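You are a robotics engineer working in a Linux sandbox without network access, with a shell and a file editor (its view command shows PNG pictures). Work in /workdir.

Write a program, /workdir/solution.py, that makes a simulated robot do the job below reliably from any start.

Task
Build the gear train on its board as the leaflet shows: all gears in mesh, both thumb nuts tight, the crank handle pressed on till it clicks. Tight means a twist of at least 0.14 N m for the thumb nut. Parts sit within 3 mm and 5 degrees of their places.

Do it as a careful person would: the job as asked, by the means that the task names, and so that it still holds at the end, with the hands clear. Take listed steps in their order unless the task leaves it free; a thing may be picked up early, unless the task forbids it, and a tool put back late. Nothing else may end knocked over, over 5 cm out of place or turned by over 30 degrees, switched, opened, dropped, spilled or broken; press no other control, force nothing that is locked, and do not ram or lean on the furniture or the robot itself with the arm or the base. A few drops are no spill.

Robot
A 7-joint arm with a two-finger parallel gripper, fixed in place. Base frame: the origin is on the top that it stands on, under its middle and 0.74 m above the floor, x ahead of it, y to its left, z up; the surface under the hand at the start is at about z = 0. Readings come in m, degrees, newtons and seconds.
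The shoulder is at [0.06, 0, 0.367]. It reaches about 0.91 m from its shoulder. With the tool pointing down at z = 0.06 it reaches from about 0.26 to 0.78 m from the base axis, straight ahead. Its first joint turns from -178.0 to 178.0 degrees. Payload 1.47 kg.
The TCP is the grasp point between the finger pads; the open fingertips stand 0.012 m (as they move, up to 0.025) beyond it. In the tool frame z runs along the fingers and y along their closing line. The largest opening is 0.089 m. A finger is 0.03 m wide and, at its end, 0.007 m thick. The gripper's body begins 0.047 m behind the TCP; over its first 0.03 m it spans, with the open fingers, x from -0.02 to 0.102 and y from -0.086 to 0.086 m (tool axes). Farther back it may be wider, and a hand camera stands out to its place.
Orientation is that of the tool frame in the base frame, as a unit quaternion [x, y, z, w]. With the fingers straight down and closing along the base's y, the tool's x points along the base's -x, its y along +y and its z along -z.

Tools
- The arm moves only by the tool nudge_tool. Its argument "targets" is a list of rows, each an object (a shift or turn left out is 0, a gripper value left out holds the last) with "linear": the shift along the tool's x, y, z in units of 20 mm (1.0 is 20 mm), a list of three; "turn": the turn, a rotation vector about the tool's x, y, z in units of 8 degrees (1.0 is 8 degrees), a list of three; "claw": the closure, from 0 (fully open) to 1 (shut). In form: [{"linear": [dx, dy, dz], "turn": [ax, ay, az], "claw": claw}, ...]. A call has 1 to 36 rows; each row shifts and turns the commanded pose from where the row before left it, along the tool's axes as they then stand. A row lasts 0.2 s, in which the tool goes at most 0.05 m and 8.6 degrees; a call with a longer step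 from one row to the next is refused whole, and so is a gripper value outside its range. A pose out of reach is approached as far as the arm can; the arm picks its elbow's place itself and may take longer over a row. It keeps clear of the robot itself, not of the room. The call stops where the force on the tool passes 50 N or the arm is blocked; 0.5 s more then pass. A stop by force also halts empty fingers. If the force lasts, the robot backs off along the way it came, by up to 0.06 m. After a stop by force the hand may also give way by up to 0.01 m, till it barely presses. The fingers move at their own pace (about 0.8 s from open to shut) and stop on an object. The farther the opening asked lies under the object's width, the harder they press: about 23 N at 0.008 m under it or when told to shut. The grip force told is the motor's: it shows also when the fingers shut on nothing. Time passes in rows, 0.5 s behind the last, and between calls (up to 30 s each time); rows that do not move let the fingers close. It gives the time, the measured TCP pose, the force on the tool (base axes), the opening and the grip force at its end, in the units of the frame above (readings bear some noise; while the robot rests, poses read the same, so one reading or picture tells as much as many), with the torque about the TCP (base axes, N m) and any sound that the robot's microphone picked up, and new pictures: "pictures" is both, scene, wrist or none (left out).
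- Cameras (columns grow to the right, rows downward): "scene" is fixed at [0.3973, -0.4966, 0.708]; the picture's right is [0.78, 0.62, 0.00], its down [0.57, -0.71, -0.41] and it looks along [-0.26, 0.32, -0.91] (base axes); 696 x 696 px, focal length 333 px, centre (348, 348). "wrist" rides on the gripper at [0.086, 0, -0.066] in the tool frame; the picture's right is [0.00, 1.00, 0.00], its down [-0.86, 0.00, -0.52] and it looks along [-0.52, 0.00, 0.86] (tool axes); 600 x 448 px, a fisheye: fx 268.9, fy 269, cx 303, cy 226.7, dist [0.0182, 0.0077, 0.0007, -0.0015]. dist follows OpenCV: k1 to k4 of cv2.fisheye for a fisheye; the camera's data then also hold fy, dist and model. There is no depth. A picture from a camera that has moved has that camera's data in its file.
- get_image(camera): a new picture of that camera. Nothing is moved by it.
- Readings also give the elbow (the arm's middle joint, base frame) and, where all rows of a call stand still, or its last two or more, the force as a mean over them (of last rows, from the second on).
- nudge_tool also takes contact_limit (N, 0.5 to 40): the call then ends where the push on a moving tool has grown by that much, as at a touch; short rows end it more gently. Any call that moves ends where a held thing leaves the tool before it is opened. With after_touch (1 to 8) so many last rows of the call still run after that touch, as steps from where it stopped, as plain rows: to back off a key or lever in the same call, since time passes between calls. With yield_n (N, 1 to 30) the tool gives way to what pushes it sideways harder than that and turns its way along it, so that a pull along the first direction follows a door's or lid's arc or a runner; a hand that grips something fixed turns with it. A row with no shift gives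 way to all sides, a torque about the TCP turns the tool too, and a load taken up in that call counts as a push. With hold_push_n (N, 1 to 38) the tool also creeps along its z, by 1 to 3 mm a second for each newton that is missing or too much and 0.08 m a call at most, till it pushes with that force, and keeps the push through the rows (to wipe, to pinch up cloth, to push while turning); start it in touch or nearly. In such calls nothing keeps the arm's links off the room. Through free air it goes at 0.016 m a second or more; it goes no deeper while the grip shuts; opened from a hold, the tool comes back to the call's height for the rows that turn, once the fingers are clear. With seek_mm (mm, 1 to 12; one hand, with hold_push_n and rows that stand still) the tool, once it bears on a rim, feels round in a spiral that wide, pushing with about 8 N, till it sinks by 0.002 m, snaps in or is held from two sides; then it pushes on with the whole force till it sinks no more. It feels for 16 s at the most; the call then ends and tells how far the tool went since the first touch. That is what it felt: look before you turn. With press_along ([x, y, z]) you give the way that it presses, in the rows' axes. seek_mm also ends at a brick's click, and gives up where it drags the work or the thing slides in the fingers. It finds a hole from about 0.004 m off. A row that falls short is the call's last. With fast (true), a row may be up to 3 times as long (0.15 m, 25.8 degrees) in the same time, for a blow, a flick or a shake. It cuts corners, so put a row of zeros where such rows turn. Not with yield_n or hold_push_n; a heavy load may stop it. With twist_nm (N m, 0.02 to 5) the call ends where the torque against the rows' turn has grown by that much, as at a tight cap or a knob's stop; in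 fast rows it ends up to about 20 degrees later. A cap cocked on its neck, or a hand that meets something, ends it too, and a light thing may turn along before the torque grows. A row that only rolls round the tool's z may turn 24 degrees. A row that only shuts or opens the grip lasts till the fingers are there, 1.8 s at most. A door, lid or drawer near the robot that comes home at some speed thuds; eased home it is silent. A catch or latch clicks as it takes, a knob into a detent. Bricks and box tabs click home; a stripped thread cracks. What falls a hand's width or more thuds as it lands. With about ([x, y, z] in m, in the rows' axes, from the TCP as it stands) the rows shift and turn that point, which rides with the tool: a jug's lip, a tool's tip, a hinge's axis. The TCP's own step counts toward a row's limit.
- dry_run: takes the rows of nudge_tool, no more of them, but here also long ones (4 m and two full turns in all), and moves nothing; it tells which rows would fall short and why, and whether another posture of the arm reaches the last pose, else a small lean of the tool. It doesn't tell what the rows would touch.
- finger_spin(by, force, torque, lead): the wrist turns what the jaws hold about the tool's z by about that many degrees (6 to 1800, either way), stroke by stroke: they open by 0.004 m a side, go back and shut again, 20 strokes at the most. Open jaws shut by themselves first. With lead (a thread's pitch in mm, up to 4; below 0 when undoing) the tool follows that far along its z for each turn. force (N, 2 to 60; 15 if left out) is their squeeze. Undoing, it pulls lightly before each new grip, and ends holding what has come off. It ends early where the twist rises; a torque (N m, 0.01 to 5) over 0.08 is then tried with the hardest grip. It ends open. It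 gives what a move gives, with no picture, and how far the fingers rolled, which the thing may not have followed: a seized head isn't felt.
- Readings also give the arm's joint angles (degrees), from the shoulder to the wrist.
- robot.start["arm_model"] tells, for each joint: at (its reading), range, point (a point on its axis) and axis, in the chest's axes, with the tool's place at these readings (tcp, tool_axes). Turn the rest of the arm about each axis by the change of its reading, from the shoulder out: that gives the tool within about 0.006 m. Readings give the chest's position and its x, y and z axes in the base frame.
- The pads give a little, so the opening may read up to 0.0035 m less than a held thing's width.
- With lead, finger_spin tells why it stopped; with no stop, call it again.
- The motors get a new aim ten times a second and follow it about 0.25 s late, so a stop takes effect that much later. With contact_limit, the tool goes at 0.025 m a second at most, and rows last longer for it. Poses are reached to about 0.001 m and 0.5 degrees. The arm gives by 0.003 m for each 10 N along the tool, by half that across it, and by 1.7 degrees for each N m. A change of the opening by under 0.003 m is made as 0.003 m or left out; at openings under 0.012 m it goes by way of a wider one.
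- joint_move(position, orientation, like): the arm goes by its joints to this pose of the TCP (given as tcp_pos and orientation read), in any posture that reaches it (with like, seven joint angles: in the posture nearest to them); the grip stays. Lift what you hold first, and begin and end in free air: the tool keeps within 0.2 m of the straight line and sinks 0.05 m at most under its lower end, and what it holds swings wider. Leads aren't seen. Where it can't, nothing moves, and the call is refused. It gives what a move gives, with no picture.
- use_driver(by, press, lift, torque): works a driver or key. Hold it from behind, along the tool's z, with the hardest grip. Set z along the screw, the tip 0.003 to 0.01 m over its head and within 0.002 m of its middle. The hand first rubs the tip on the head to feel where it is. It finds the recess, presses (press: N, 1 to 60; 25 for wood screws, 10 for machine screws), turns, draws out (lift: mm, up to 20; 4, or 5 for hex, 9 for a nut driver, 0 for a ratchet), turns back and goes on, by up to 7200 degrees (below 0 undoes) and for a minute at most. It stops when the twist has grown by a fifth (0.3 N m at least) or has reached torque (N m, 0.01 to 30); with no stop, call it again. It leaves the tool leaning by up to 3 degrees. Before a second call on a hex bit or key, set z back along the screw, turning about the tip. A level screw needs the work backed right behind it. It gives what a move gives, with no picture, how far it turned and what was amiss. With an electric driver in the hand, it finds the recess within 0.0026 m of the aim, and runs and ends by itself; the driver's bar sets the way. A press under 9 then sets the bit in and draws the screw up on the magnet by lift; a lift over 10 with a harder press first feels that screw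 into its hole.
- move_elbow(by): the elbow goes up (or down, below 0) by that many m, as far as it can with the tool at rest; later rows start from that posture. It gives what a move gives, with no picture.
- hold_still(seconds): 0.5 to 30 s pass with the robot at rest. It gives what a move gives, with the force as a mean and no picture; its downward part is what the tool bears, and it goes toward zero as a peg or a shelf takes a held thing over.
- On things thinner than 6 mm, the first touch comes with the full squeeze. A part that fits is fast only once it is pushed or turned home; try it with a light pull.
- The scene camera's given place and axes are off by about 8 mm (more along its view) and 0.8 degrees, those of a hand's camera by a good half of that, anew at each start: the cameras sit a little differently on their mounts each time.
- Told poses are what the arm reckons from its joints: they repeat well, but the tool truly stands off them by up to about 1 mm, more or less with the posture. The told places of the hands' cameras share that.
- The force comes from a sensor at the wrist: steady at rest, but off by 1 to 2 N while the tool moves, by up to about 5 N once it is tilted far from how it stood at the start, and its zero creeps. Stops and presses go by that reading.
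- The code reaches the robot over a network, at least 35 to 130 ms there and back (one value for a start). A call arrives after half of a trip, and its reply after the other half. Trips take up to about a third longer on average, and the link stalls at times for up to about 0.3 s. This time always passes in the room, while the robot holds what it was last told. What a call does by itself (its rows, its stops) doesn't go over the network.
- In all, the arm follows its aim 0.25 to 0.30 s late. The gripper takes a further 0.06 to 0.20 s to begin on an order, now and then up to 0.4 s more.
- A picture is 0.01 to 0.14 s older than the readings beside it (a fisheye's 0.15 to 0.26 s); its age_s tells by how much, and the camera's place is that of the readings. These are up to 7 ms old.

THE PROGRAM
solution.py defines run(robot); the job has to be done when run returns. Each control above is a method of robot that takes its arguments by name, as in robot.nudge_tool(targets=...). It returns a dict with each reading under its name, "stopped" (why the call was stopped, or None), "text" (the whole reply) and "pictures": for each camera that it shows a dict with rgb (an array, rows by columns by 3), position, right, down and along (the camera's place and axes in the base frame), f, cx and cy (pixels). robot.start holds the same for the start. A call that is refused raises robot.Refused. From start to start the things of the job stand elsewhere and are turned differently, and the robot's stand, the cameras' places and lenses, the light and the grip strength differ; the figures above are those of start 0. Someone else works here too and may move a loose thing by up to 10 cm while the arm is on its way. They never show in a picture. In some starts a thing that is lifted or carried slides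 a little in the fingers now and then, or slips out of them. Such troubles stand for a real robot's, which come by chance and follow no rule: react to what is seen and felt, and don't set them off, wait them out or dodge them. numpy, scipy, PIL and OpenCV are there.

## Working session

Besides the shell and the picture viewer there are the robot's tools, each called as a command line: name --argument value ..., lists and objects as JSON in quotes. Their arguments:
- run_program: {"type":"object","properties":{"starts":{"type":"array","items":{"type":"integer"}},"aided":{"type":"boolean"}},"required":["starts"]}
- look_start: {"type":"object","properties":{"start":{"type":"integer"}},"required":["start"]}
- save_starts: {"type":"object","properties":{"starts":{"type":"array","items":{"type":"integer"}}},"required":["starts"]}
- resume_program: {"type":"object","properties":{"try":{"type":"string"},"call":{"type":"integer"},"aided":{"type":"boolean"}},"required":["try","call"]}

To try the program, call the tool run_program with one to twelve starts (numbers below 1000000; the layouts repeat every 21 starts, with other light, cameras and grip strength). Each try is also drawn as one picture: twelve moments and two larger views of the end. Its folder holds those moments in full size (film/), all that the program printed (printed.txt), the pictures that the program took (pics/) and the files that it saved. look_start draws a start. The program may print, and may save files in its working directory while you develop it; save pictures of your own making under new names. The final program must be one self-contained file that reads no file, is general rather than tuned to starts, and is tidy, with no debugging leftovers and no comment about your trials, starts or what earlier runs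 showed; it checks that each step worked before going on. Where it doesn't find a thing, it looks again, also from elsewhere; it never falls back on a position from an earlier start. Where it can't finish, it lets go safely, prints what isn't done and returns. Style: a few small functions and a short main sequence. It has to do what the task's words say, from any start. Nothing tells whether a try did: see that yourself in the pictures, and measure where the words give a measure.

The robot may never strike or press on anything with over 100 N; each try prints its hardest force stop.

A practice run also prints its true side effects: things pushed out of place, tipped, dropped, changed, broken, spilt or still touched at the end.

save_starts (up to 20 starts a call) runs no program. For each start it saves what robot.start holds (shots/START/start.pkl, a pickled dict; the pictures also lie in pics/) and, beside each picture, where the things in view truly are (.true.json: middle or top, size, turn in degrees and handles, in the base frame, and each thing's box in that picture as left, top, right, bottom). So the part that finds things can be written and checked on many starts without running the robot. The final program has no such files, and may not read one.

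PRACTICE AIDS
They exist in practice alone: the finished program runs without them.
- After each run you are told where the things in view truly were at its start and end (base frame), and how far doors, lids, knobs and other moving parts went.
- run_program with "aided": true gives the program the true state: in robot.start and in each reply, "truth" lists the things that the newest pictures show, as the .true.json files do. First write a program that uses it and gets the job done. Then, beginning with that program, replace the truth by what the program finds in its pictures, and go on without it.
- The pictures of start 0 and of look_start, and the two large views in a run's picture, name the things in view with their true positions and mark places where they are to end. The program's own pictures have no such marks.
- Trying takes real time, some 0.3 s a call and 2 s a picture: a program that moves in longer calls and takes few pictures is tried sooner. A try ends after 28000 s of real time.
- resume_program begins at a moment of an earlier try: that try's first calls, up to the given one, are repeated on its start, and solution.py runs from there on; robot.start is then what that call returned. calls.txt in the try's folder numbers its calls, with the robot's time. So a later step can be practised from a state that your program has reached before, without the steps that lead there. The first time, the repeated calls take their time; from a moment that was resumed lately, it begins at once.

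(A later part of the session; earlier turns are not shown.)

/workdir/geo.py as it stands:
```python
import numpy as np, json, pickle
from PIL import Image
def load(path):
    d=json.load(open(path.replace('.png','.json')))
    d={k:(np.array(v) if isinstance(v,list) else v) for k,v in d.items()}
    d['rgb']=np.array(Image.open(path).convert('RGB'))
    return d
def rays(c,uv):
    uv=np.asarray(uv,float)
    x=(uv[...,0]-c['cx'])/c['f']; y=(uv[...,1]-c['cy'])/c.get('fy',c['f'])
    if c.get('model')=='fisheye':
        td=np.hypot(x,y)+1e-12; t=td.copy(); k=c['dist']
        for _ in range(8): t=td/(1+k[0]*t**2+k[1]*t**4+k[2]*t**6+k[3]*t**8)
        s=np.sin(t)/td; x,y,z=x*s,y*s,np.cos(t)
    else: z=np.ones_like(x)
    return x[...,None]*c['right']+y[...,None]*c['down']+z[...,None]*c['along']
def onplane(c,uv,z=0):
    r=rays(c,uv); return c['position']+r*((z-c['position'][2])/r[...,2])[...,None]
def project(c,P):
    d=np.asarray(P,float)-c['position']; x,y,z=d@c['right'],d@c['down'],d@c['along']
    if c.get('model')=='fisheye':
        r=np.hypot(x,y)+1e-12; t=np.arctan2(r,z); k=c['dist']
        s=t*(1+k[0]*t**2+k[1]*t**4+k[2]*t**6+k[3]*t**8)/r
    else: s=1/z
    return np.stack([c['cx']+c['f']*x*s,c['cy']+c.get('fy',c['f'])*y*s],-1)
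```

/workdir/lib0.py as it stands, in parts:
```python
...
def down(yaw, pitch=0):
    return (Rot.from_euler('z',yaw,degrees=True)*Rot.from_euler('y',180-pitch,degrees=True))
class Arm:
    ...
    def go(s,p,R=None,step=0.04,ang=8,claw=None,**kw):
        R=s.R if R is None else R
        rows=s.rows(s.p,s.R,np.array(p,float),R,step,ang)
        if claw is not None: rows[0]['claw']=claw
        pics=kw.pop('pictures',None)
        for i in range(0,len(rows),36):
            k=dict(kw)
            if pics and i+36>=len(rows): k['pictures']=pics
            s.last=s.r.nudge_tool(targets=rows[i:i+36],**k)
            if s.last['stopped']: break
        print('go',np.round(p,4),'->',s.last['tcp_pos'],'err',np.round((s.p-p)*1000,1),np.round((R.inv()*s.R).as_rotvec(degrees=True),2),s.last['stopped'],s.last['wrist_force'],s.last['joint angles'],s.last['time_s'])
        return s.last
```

View /workdir/v/a.png

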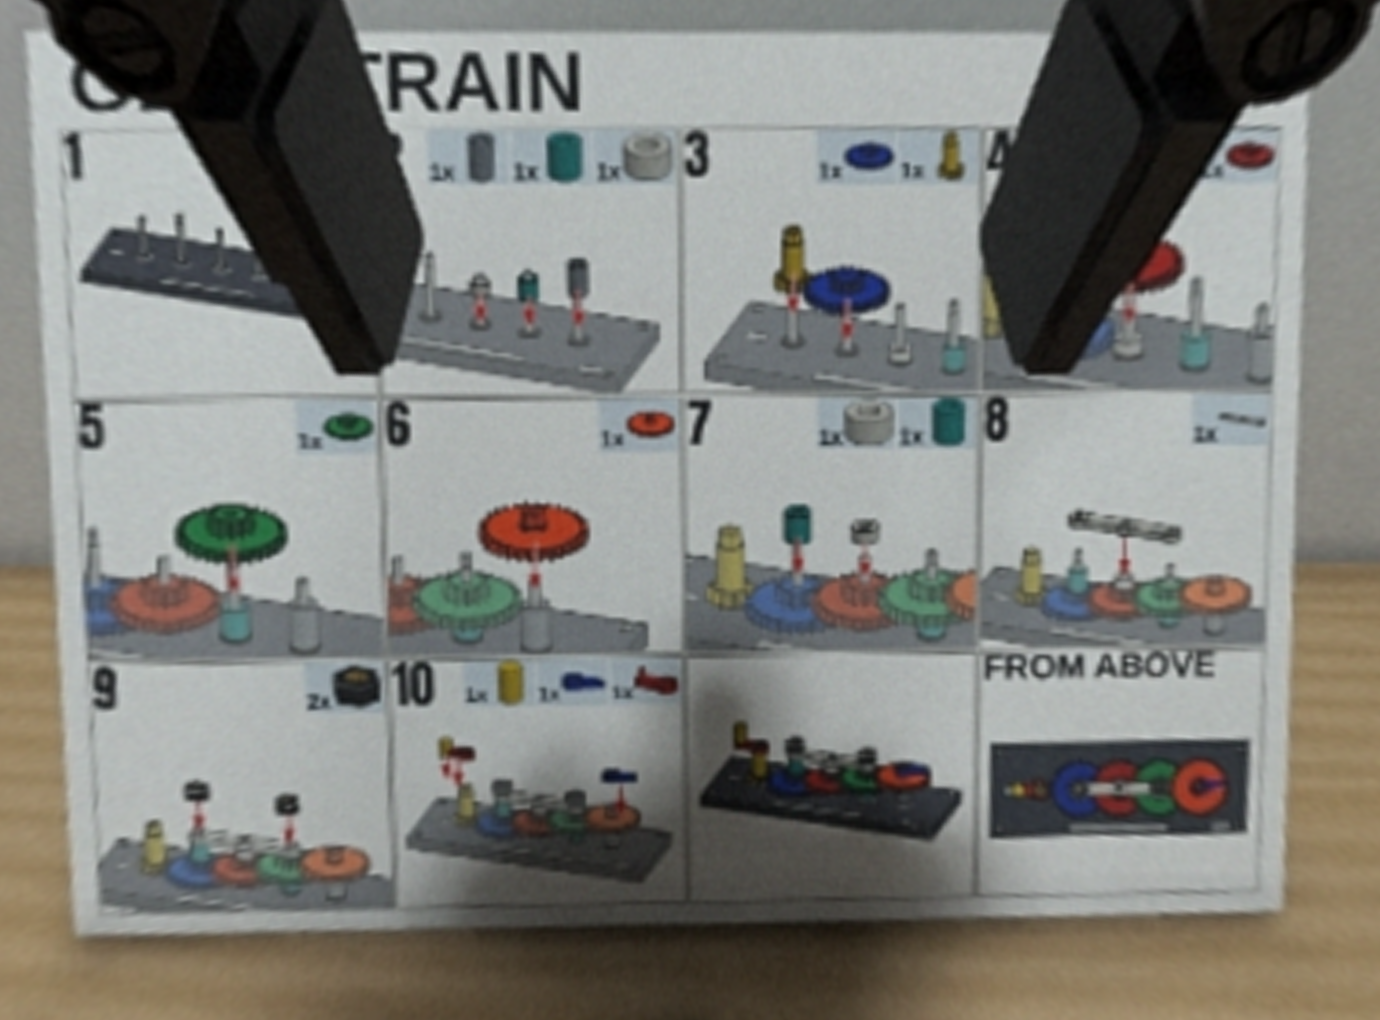

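View /workdir/v/b.png

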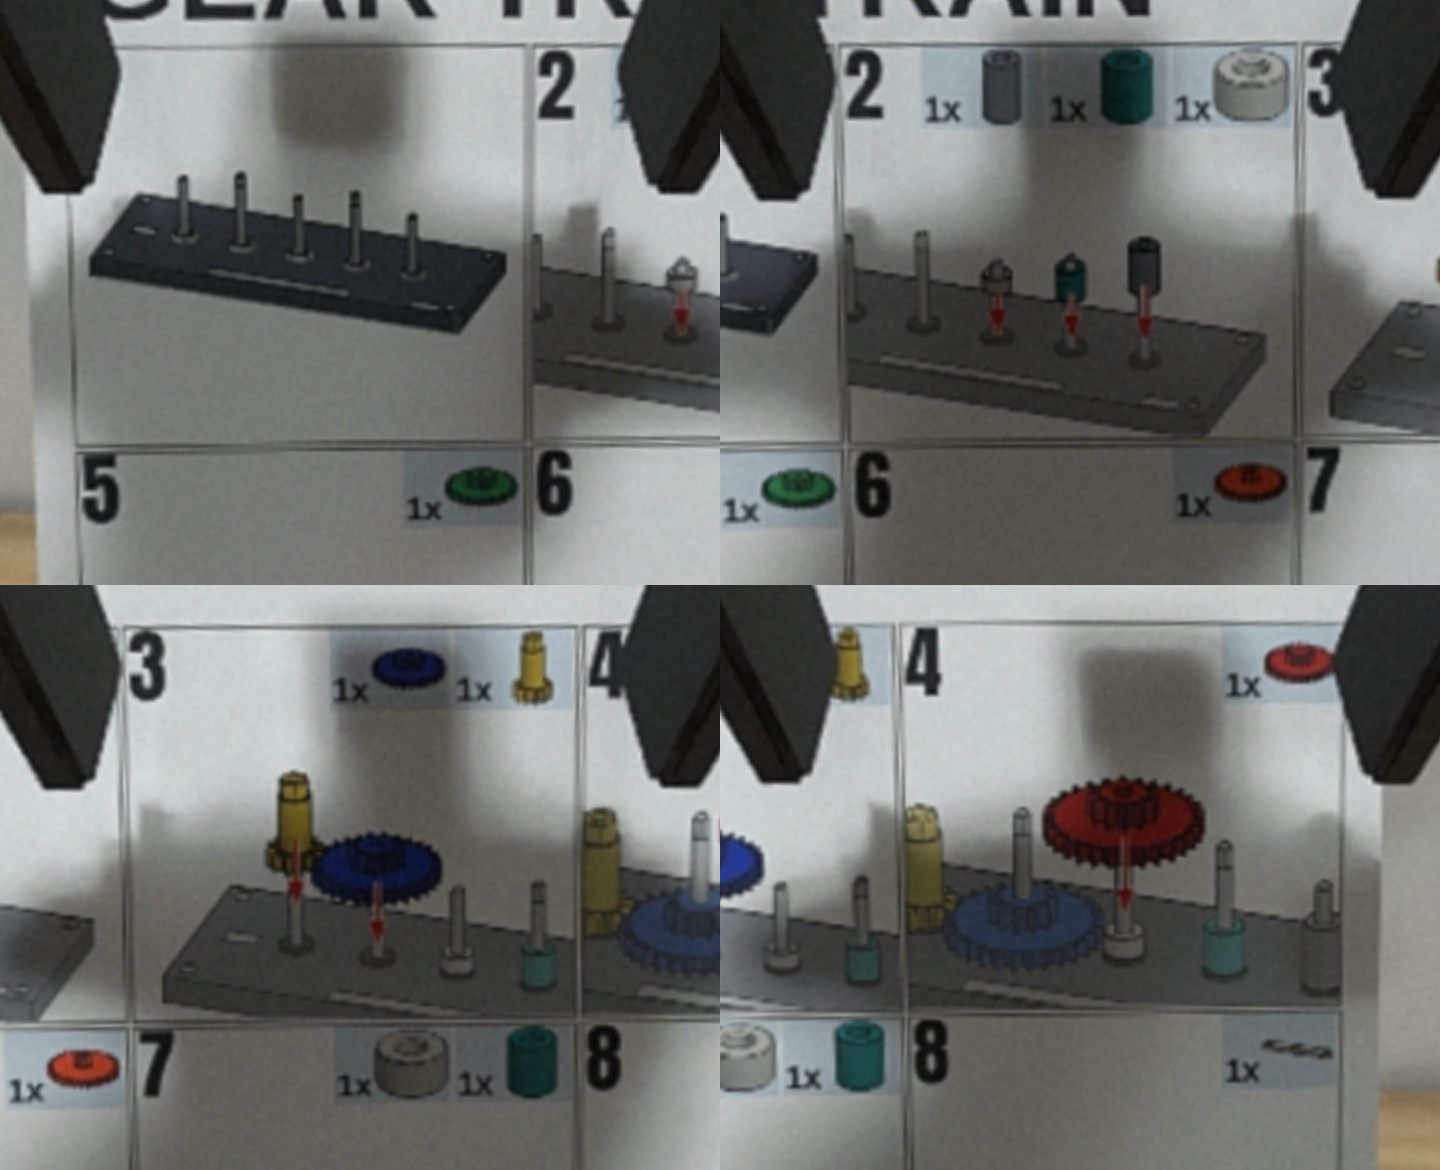

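View /workdir/v/c.png

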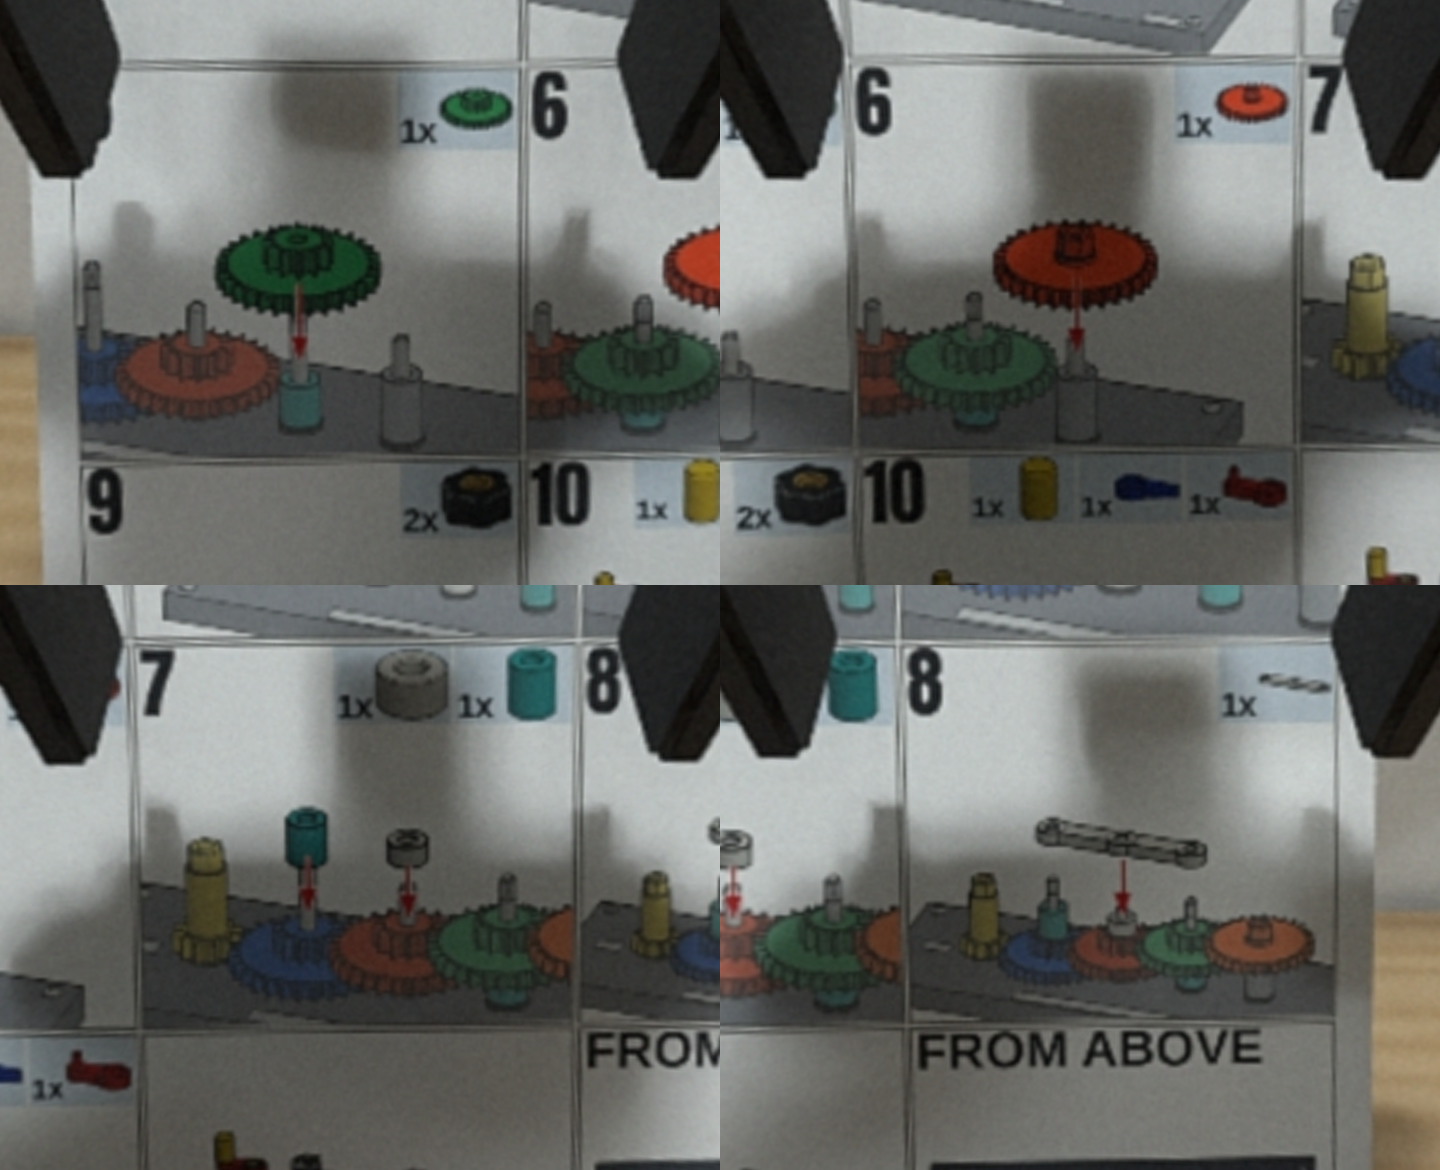

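View /workdir/v/d.png

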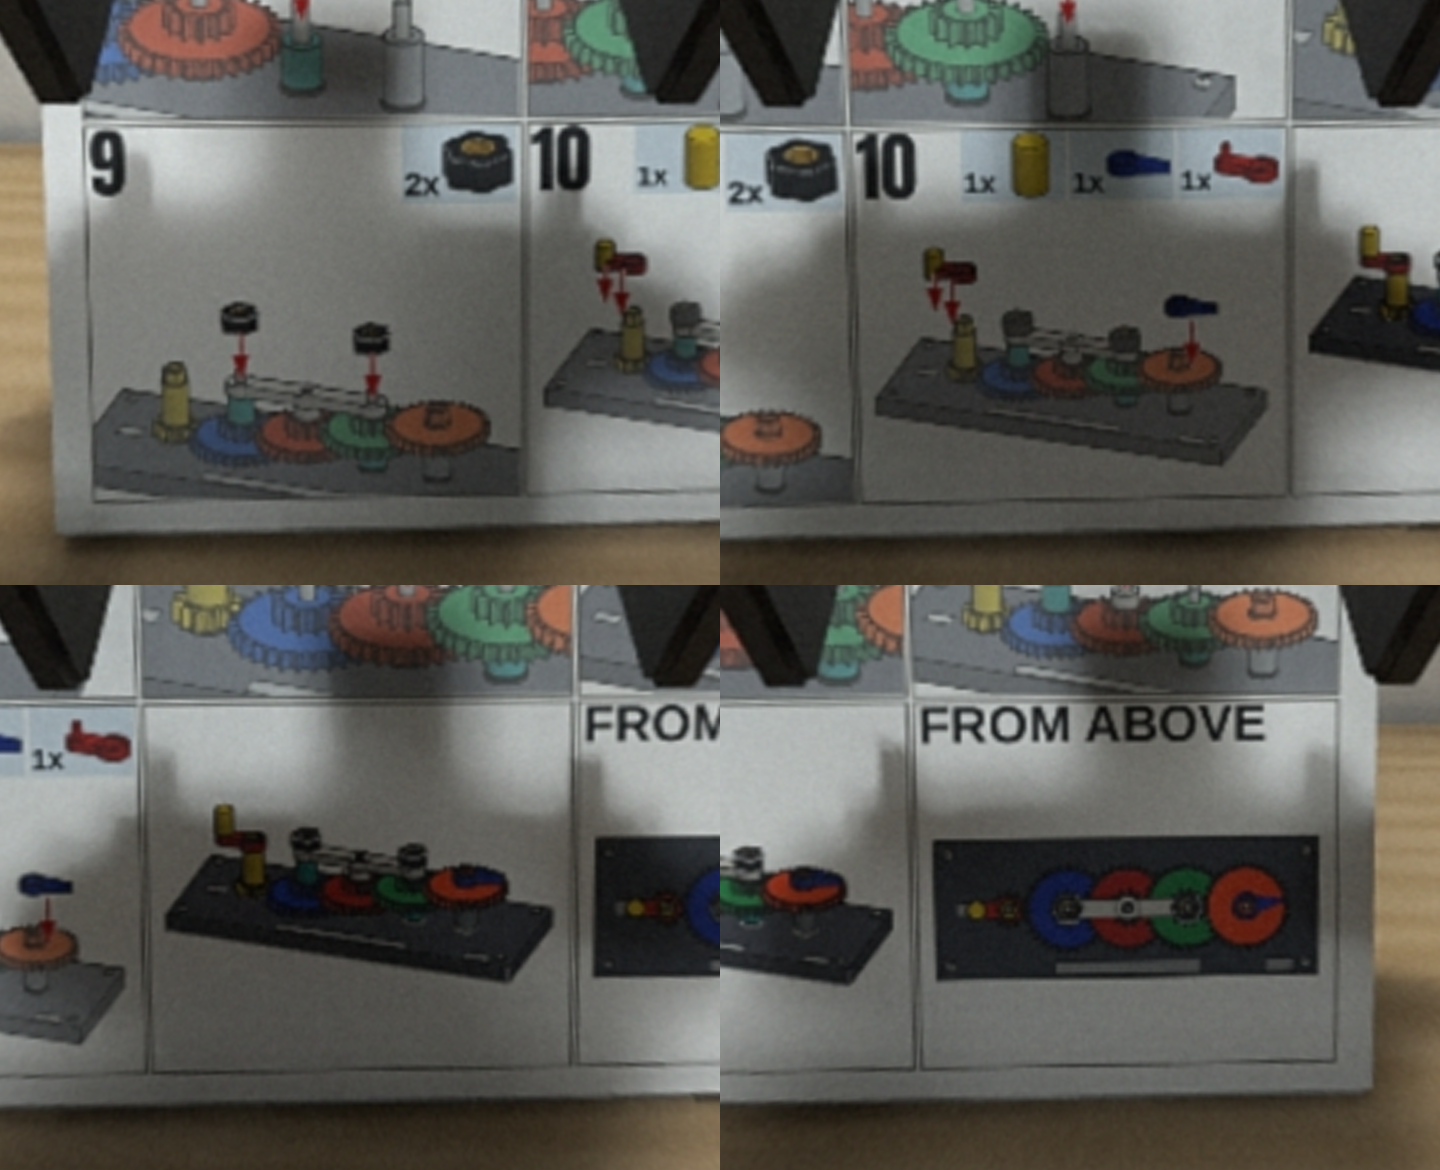

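```bash
cd /workdir; python3 -c "
from PIL import Image
im=Image.new('RGB',(1800,1344))
for i,n in enumerate(['020','021','022','023']):
    im.paste(Image.open(f'runs/004_start0/pics/{n}_wrist.png').resize((900,672),Image.LANCZOS),(i%2*900,i//2*672))
im.save('v/a.png')
"
cat > t.py <<'EOF'
from geo import *
import cv2
ims=[]
for i in range(21):
    c=pickle.load(open(f'shots/{i}/start.pkl','rb'))['pictures']['scene']
    X,Y=np.meshgrid(np.arange(0.9,-0.2,-0.004),np.arange(0.85,-1.0,-0.004),indexing='xy')
    X,Y=X[:,::-1],Y
    m=project(c,np.stack([X,Y,0*X],-1)).astype(np.float32)
    im=cv2.remap(c['rgb'],m[...,0],m[...,1],cv2.INTER_LINEAR)
    cv2.putText(im,str(i),(3,15),0,0.5,(255,0,0)); cv2.circle(im,(50,212),3,(255,0,0),-1)
    ims.append(im)
Image.fromarray(np.vstack([np.hstack(ims[k:k+7]) for k in (0,7,14)])).save('v/b.png')
EOF
python3 t.py
```

```text
(no output)
```

View /workdir/v/a.png

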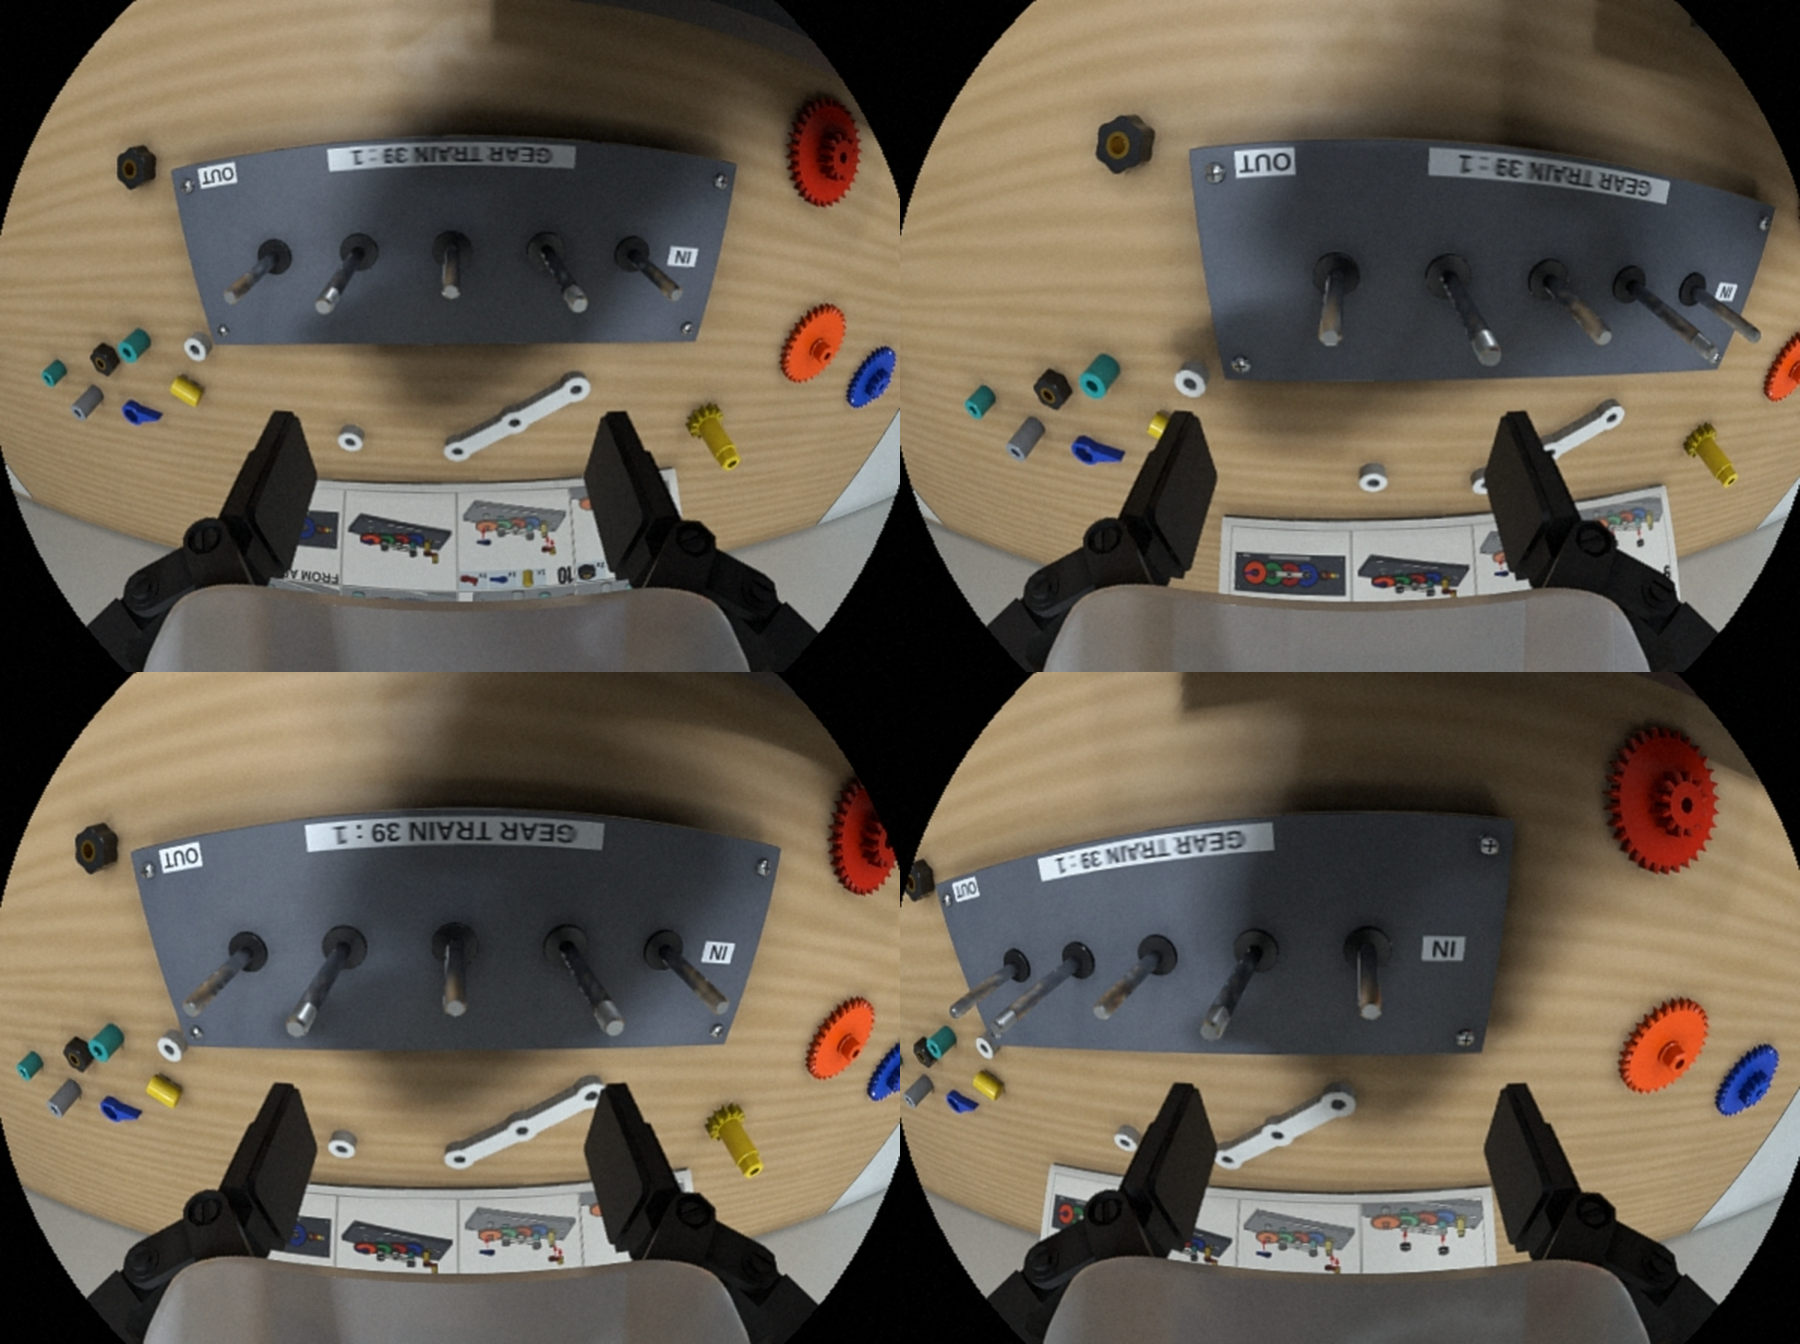

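View /workdir/v/b.png

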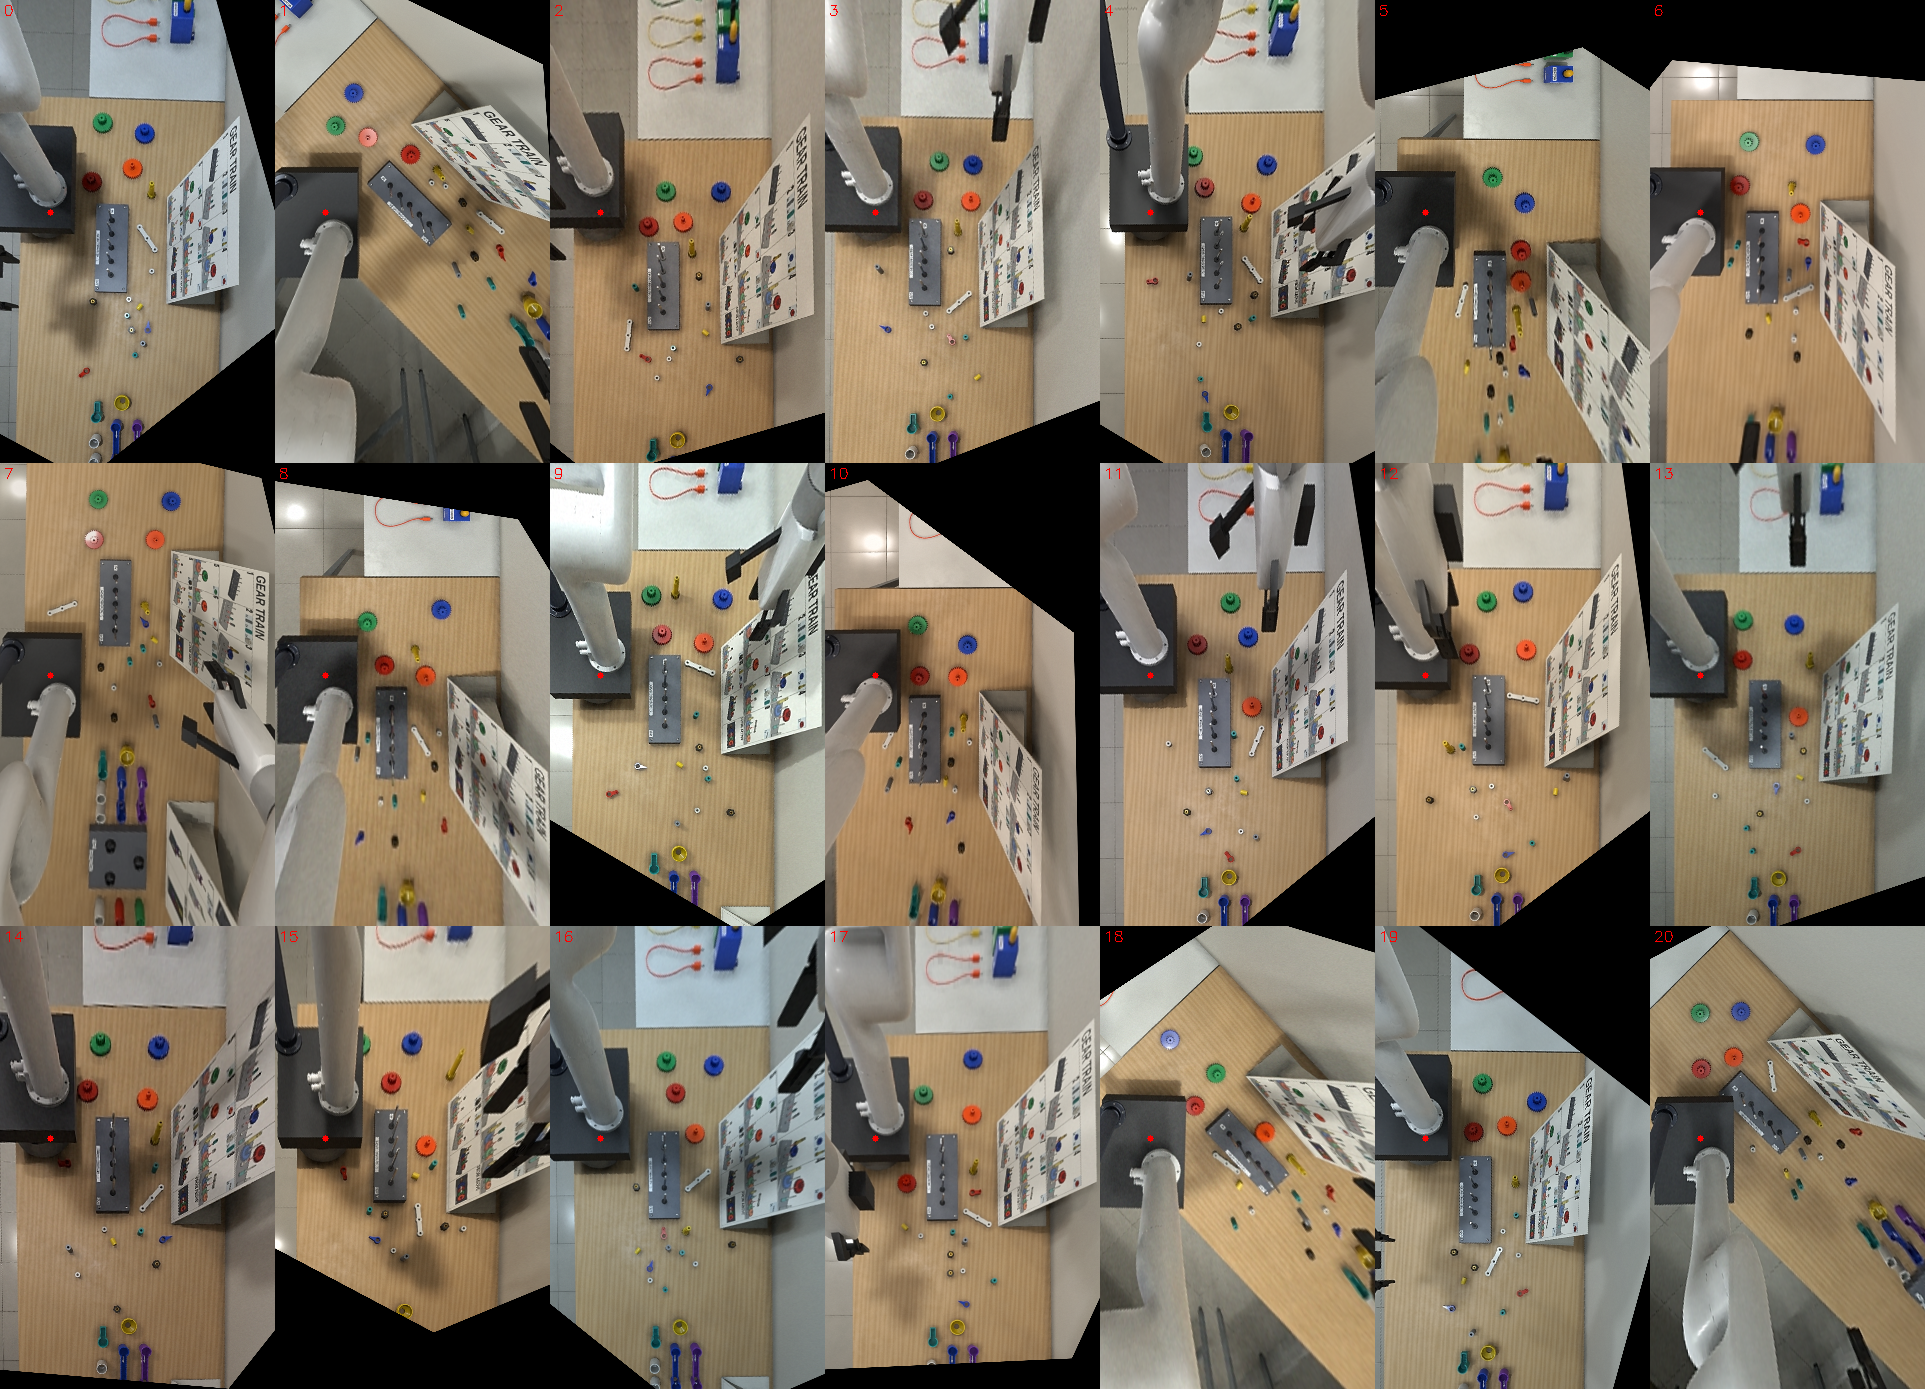

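```bash
cd /workdir
cat > kin.py <<'EOF'
import numpy as np
from scipy.spatial.transform import Rotation as Rot
class Kin:
    def __init__(s,start):
        m=start['arm_model']; s.c=np.array(start['chest position'])
        s.at=np.array(m['at']); s.lim=np.array(m['range']); s.pt=np.array(m['point'])+s.c
        s.ax=np.array(m['axis']); s.ax/=np.linalg.norm(s.ax,axis=1)[:,None]
        s.tcp=np.array(m['tcp'])+s.c; s.R=Rot.from_matrix(np.array(m['tool_axes']).T).as_matrix()
    def fk(s,q):
        R=np.eye(3);t=np.zeros(3);P=[];A=[]
        Rs=Rot.from_rotvec(s.ax*np.radians(np.array(q)-s.at)[:,None]).as_matrix()
        for p,a,r in zip(s.pt,s.ax,Rs):
            P.append(R@p+t);A.append(R@a)
            t=t+R@(p-r@p);R=R@r
        return R@s.tcp+t,R@s.R,np.array(P),np.array(A)
    def ik(s,p,R,q0,w=np.array([1,1,.3,1,1,1,1])):
        q=np.array(q0,float)
        for _ in range(60):
            x,Rx,P,A=s.fk(q)
            e=np.r_[p-x,0.3*Rot.from_matrix(R@Rx.T).as_rotvec()]
            if np.linalg.norm(e)<2e-4: return q
            J=np.vstack([np.cross(A,x-P).T,0.3*A.T])*w
            d=np.degrees(w*(J.T@np.linalg.solve(J@J.T+1e-4*np.eye(6),e)))
            q=np.clip(q+d*min(1,25/np.abs(d).max()),s.lim[:,0]+2,s.lim[:,1]-2)
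        return None
EOF
python3 - <<'EOF'
import pickle,numpy as np
from kin import *
from lib0 import down
np.set_printoptions(precision=4,suppress=True)
for i in (0,1,7):
    k=Kin(pickle.load(open(f'shots/{i}/start.pkl','rb')))
    print(*k.fk(np.zeros(7)),sep='\n')
    print(k.fk([-17.4, -17.8, 6.8, 177.7, 5.2, 20.3, 164.4])[0])
for z in (0.015,0.04,0.08,0.12,0.2):
  for x in (0.16,0.18,0.2,0.22,0.24,0.26,0.3,0.7,0.75,0.8):
    print(z,x,k.ik(np.array([x,0,z]),down(180).as_matrix(),[0,0,0,150,0,30,0]),k.ik(np.array([x,0,z]),down(0).as_matrix(),[0,0,0,150,170,-30,0]))
EOF
```

```text
[-0.041  -0.0002  1.2492]
[[-1.     -0.0002  0.0001]
 [ 0.0002 -1.     -0.0001]
 [ 0.0001 -0.0001  1.    ]]
[[ 0.06   -0.0001  0.3669]
 [ 0.06   -0.0001  0.3669]
 [ 0.06   -0.0001  0.6599]
 [ 0.1125 -0.0001  0.6599]
 [ 0.035  -0.0001  1.0024]
 [ 0.035  -0.0001  1.0024]
 [-0.041  -0.0001  1.0994]]
[[ 0.      0.      1.    ]
 [ 0.      1.      0.    ]
 [ 0.0001  0.      1.    ]
 [ 0.      1.      0.    ]
 [ 0.0001 -0.0001  1.    ]
 [ 0.0001  1.      0.    ]
 [ 0.0001 -0.0001  1.    ]]
[ 0.28   -0.0503  0.1196]
[-0.0409 -0.      1.2491]
[[-1.      0.0001 -0.0001]
 [-0.0001 -1.     -0.0001]
 [-0.0001 -0.0001  1.    ]]
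[[ 0.06    0.0001  0.3669]
 [ 0.06    0.0001  0.3669]
 [ 0.06    0.0001  0.66  ]
 [ 0.1125  0.0001  0.6599]
 [ 0.035   0.      1.0024]
 [ 0.035   0.      1.0024]
 [-0.041   0.      1.0993]]
[[ 0.      0.      1.    ]
 [-0.      1.      0.    ]
 [-0.      0.0001  1.    ]
 [-0.0001  1.      0.    ]
 [-0.0001 -0.      1.    ]
 [-0.0001  1.      0.    ]
 [-0.0001 -0.0001  1.    ]]
[ 0.2801 -0.0502  0.1196]
[-0.0411  0.      1.2494]
[[-1.      0.0001  0.0001]
 [-0.0001 -1.      0.0001]
 [ 0.0001  0.0001  1.    ]]
[[ 0.06   -0.0001  0.3671]
 [ 0.06   -0.0001  0.3671]
 [ 0.06   -0.0001  0.6602]
 [ 0.1125 -0.0001  0.6601]
 [ 0.0349 -0.0001  1.0027]
 [ 0.0349 -0.0001  1.0027]
 [-0.0411 -0.0001  1.0996]]
[[ 0.      0.      1.    ]
 [-0.      1.      0.    ]
 [ 0.0001 -0.      1.    ]
 [-0.0001  1.     -0.0001]
 [ 0.0001  0.      1.    ]
 [-0.0002  1.     -0.    ]
 [ 0.0001  0.0001  1.    ]]
[ 0.28   -0.0504  0.1197]
0.015 0.16 None [ 18.3935  24.3442  -6.563  167.8831 167.2643  12.3841  24.8613]
0.015 0.18 None [ 14.7058  24.526   -5.0174 164.5017 166.7884   9.1873  23.19  ]
0.015 0.2 None [ 10.4265  25.0146  -3.0086 160.9337 167.5812   6.0634  20.058 ]
0.015 0.22 None [  6.8174  25.8271  -1.362  157.2404 169.1331   3.1267  16.4452]
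0.015 0.24 [  0.0006  26.8543   0.003  178.2727  -0.0076 -25.1329   0.0136] [  4.2026  26.8562  -0.1496 153.4932 170.5614   0.3634  13.5095]
0.015 0.26 [ -0.0024  25.3049   0.0058 175.4299  -0.0053 -20.7438   0.0109] [  2.4634  28.0512   0.7101 149.7039 171.4976  -2.2645  11.5882]
0.015 0.3 [ -0.0057  24.1555   0.0116 169.2343   0.009  -13.4001  -0.0013] [  0.3399  30.8549   1.734  141.8994 173.      -7.3054   8.7458]
0.015 0.7 [-0.0035 59.9507  0.0005 78.842  -0.0086 41.1993  0.0074] None
0.015 0.75 [-0.004  71.8522  0.0011 55.596  -0.0101 52.5422  0.0077] None
0.015 0.8 None None
0.04 0.16 None [ 10.7323  15.6604  -3.1563 169.7828 170.7792   5.49    16.8749]
0.04 0.18 None [  8.3017  16.6462  -1.7258 166.2693 170.0758   2.9558  16.5616]
0.04 0.2 None [  5.0505  17.8556  -0.207  162.5771 171.2196   0.4441  13.6364]
0.04 0.22 None [  2.7064  19.2326   0.7443 158.8156 172.6839  -1.962   10.723 ]
0.04 0.24 None [  1.3556  20.7117   1.4811 155.0464 173.      -4.2743   9.691 ]
0.04 0.26 [ -0.0021  14.3411   0.0033 178.3287  -0.0138 -12.6772   0.0167] [  0.4034  22.2917   2.1    151.2276 173.      -6.5368   9.27  ]
0.04 0.3 [ -0.003   15.1875   0.0088 171.6019   0.0041  -6.8001   0.0034] [ -1.0158  25.734    3.0686 143.3596 173.     -11.0124   8.5891]
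0.04 0.7 [-0.0035 56.6365  0.0007 80.3631 -0.0084 42.9926  0.0073] None
0.04 0.75 [-0.004  68.33    0.0012 57.8731 -0.0099 53.7882  0.0076] None
0.04 0.8 None None
0.08 0.16 None None
0.08 0.18 None None
0.08 0.2 None None
0.08 0.22 None None
0.08 0.24 None None
0.08 0.26 None None
0.08 0.3 [  0.0111   0.1035  -0.     174.2396   0.0177   5.6491  -0.0055] None
0.08 0.7 [-0.0036 51.7241  0.0008 81.983  -0.0081 46.2785  0.0071] None
0.08 0.75 [-0.004  63.3449  0.0013 60.2386 -0.0096 56.399   0.0074] None
0.08 0.8 None None
0.12 0.16 None None
0.12 0.18 None None
0.12 0.2 None None
0.12 0.22 None None
0.12 0.24 None None
0.12 0.26 None None
0.12 0.3 [  0.0059 -14.6605  -0.     175.1836   0.001   19.4691   0.0052] None
0.12 0.7 [-0.0036 47.3906  0.001  82.48   -0.0079 50.1164  0.0069] None
0.12 0.75 [-0.0041 59.2383  0.0014 60.931  -0.0094 59.8151  0.0072] None
0.12 0.8 None None
0.2 0.16 None None
0.2 0.18 None None
0.2 0.2 None None
0.2 0.22 None None
0.2 0.24 None None
0.2 0.26 [  0.0063 -51.4523   0.     178.3999  -0.0047  53.0448   0.0093] None
0.2 0.3 [  0.0046 -36.8896  -0.0001 171.652   -0.0039  45.2287   0.0076] None
0.2 0.7 [-0.0038 40.4335  0.0012 80.4621 -0.0076 59.0897  0.0065] None
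0.2 0.75 [-0.0042 53.4541  0.0017 57.9215 -0.0092 68.616   0.0069] None
0.2 0.8 None None
```

```bash
cd /workdir; cat lib0.py kin.py > base0.py; cat >> base0.py <<'EOF'
import json
CAM=np.array([0.086,0,-0.066]); AX=np.array([-0.5166,0,0.8563])
def plan(k,p,R,qnow):
    az=np.degrees(np.arctan2(p[1],p[0]-0.06))
    x=R.as_matrix()[:,0]; j7=(az-np.degrees(np.arctan2(x[1],x[0]))+180)%360-180
    return k.ik(np.array(p),R.as_matrix(),[az,10,0,130,0,40,np.clip(j7,-170,170)])
def jm(a,k,p,R):
    q=plan(k,p,R,a.last['joint angles'])
    if q is None: print('no ik',p); return False
    try: a.last=a.r.joint_move(position=list(map(float,p)),orientation=list(map(float,R.as_quat())),like=list(map(float,q)))
    except a.r.Refused as e: print('refused',e); return False
    print('jm',np.round(p,4),'err',np.round((a.p-p)*1000,1),np.round((R.inv()*a.R).as_rotvec(degrees=True),2),a.last['stopped'],a.last['wrist_force'],np.round(q),a.last['joint angles'],a.last['time_s'])
    return True
LOG=[]
def snap(a,tag,cam='wrist'):
    r=a.r.get_image(camera=cam)
    c={k:(v.tolist() if hasattr(v,'tolist') else v) for k,v in r['pictures'][cam].items() if k!='rgb'}
    from PIL import Image
    Image.fromarray(r['pictures'][cam]['rgb']).save(f'x_{tag}.png')
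    c['tcp']=a.last['tcp_pos'];c['quat']=a.last['orientation'];c['q']=a.last['joint angles'];c['grip']=a.last['grip_width'];c['truth']=r.get('truth')
    json.dump(c,open(f'x_{tag}.json','w'))
    return r
EOF
cp base0.py solution.py; cat >> solution.py <<'EOF'
def run(robot):
    a=Arm(robot); k=Kin(robot.start)
    def view(tag,t,yaw,pitch,d):
        R=down(yaw,pitch); p=np.array(t)-R.apply(AX)*d-R.apply(CAM)
        if a.p[2]<0.2: a.go(a.p+[0,0,0.1])
        if jm(a,k,p+[0,0,0.08],R):
            a.go(p,R); r=snap(a,tag); return r
    # gripper profiles
    for n,R in enumerate([down(180),down(90),Rot.from_euler('z',-90,degrees=True)*down(0,80),Rot.from_euler('z',-90,degrees=True)*down(0,80)*Rot.from_euler('z',90,degrees=True)]):
        p=np.array([0.35,-0.42,0.38]) if n>1 else np.array([0.2,-0.33,0.25])
        if jm(a,k,p,R): r=snap(a,f'grip{n}','scene')
    print({k:v for k,v in r.items() if k not in('pictures','truth')})
    jm(a,k,np.array([0.3,-0.4,0.25]),down(180))
    for i,(yaw,pitch) in enumerate([(130,-31),(130,0),(60,0),(-100,0),(130,20)]): view(f'crank{i}',[0.161,-0.638,0.01],yaw,pitch,0.15)
    for i,(yaw,pitch) in enumerate([(130,-31),(130,0),(20,0),(-100,0),(130,20)]): view(f'ptr{i}',[0.385,-0.46,0.01],yaw,pitch,0.165)
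    for i,(yaw,pitch) in enumerate([(60,0),(-120,0),(-36,10),(144,10)]): view(f'handle{i}',[0.36,-0.37,0.01],yaw,pitch,0.16)
    for i,(yaw,pitch) in enumerate([(-90,-31),(90,0)]): view(f'bar{i}',[0.39,-0.105,0.01],yaw,pitch,0.2)
    for i,(yaw,pitch) in enumerate([(-150,-31),(-150,0),(-60,0),(100,0),(-150,20)]): view(f'gear{i}',[0.378,0.309,0.01],yaw,pitch,0.15)
    for i,(yaw,pitch) in enumerate([(-100,-31),(-100,0),(-170,0),(-100,20)]): view(f'out{i}',[0.334,0.17,0.02],yaw,pitch,0.15)
    for i,(yaw,pitch) in enumerate([(-90,-31),(-90,0),(-30,0),(-90,20)]): view(f'pin{i}',[0.40,0.08,0.05],yaw,pitch,0.155)
    a.go(a.p+[0,0,0.1])
    for i,(yaw,pitch,y) in enumerate([(180,0,-0.15),(90,0,-0.15),(30,0,-0.15),(-90,0,-0.15),(-140,0,-0.15),(180,-31,-0.15),(180,15,-0.15),(180,-15,-0.25),(180,-15,-0.05)]):
        R=down(yaw,pitch); p=np.array([0.29 if pitch<=0 else 0.26,y,0.13])
        if jm(a,k,p+[0,0,0.05],R): a.go(p,R); snap(a,f'board{i}'); a.go(p+[0,0,0.05],R)
    jm(a,k,np.array([0.1,-0.5,0.2]),down(90))
    for c in (0,0.3,0.5,0.7,0.78,0.9,1):
        a.last=robot.nudge_tool(targets=[{'claw':c}]); print(c,a.last['grip_width'],a.last['finger_force'],a.last['time_s']); snap(a,f'claw{c}')
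    print(robot.dry_run(targets=[{'linear':[0,0,1]},{'linear':[-30,0,0]}]))
EOF
```

```text
(no output)
```

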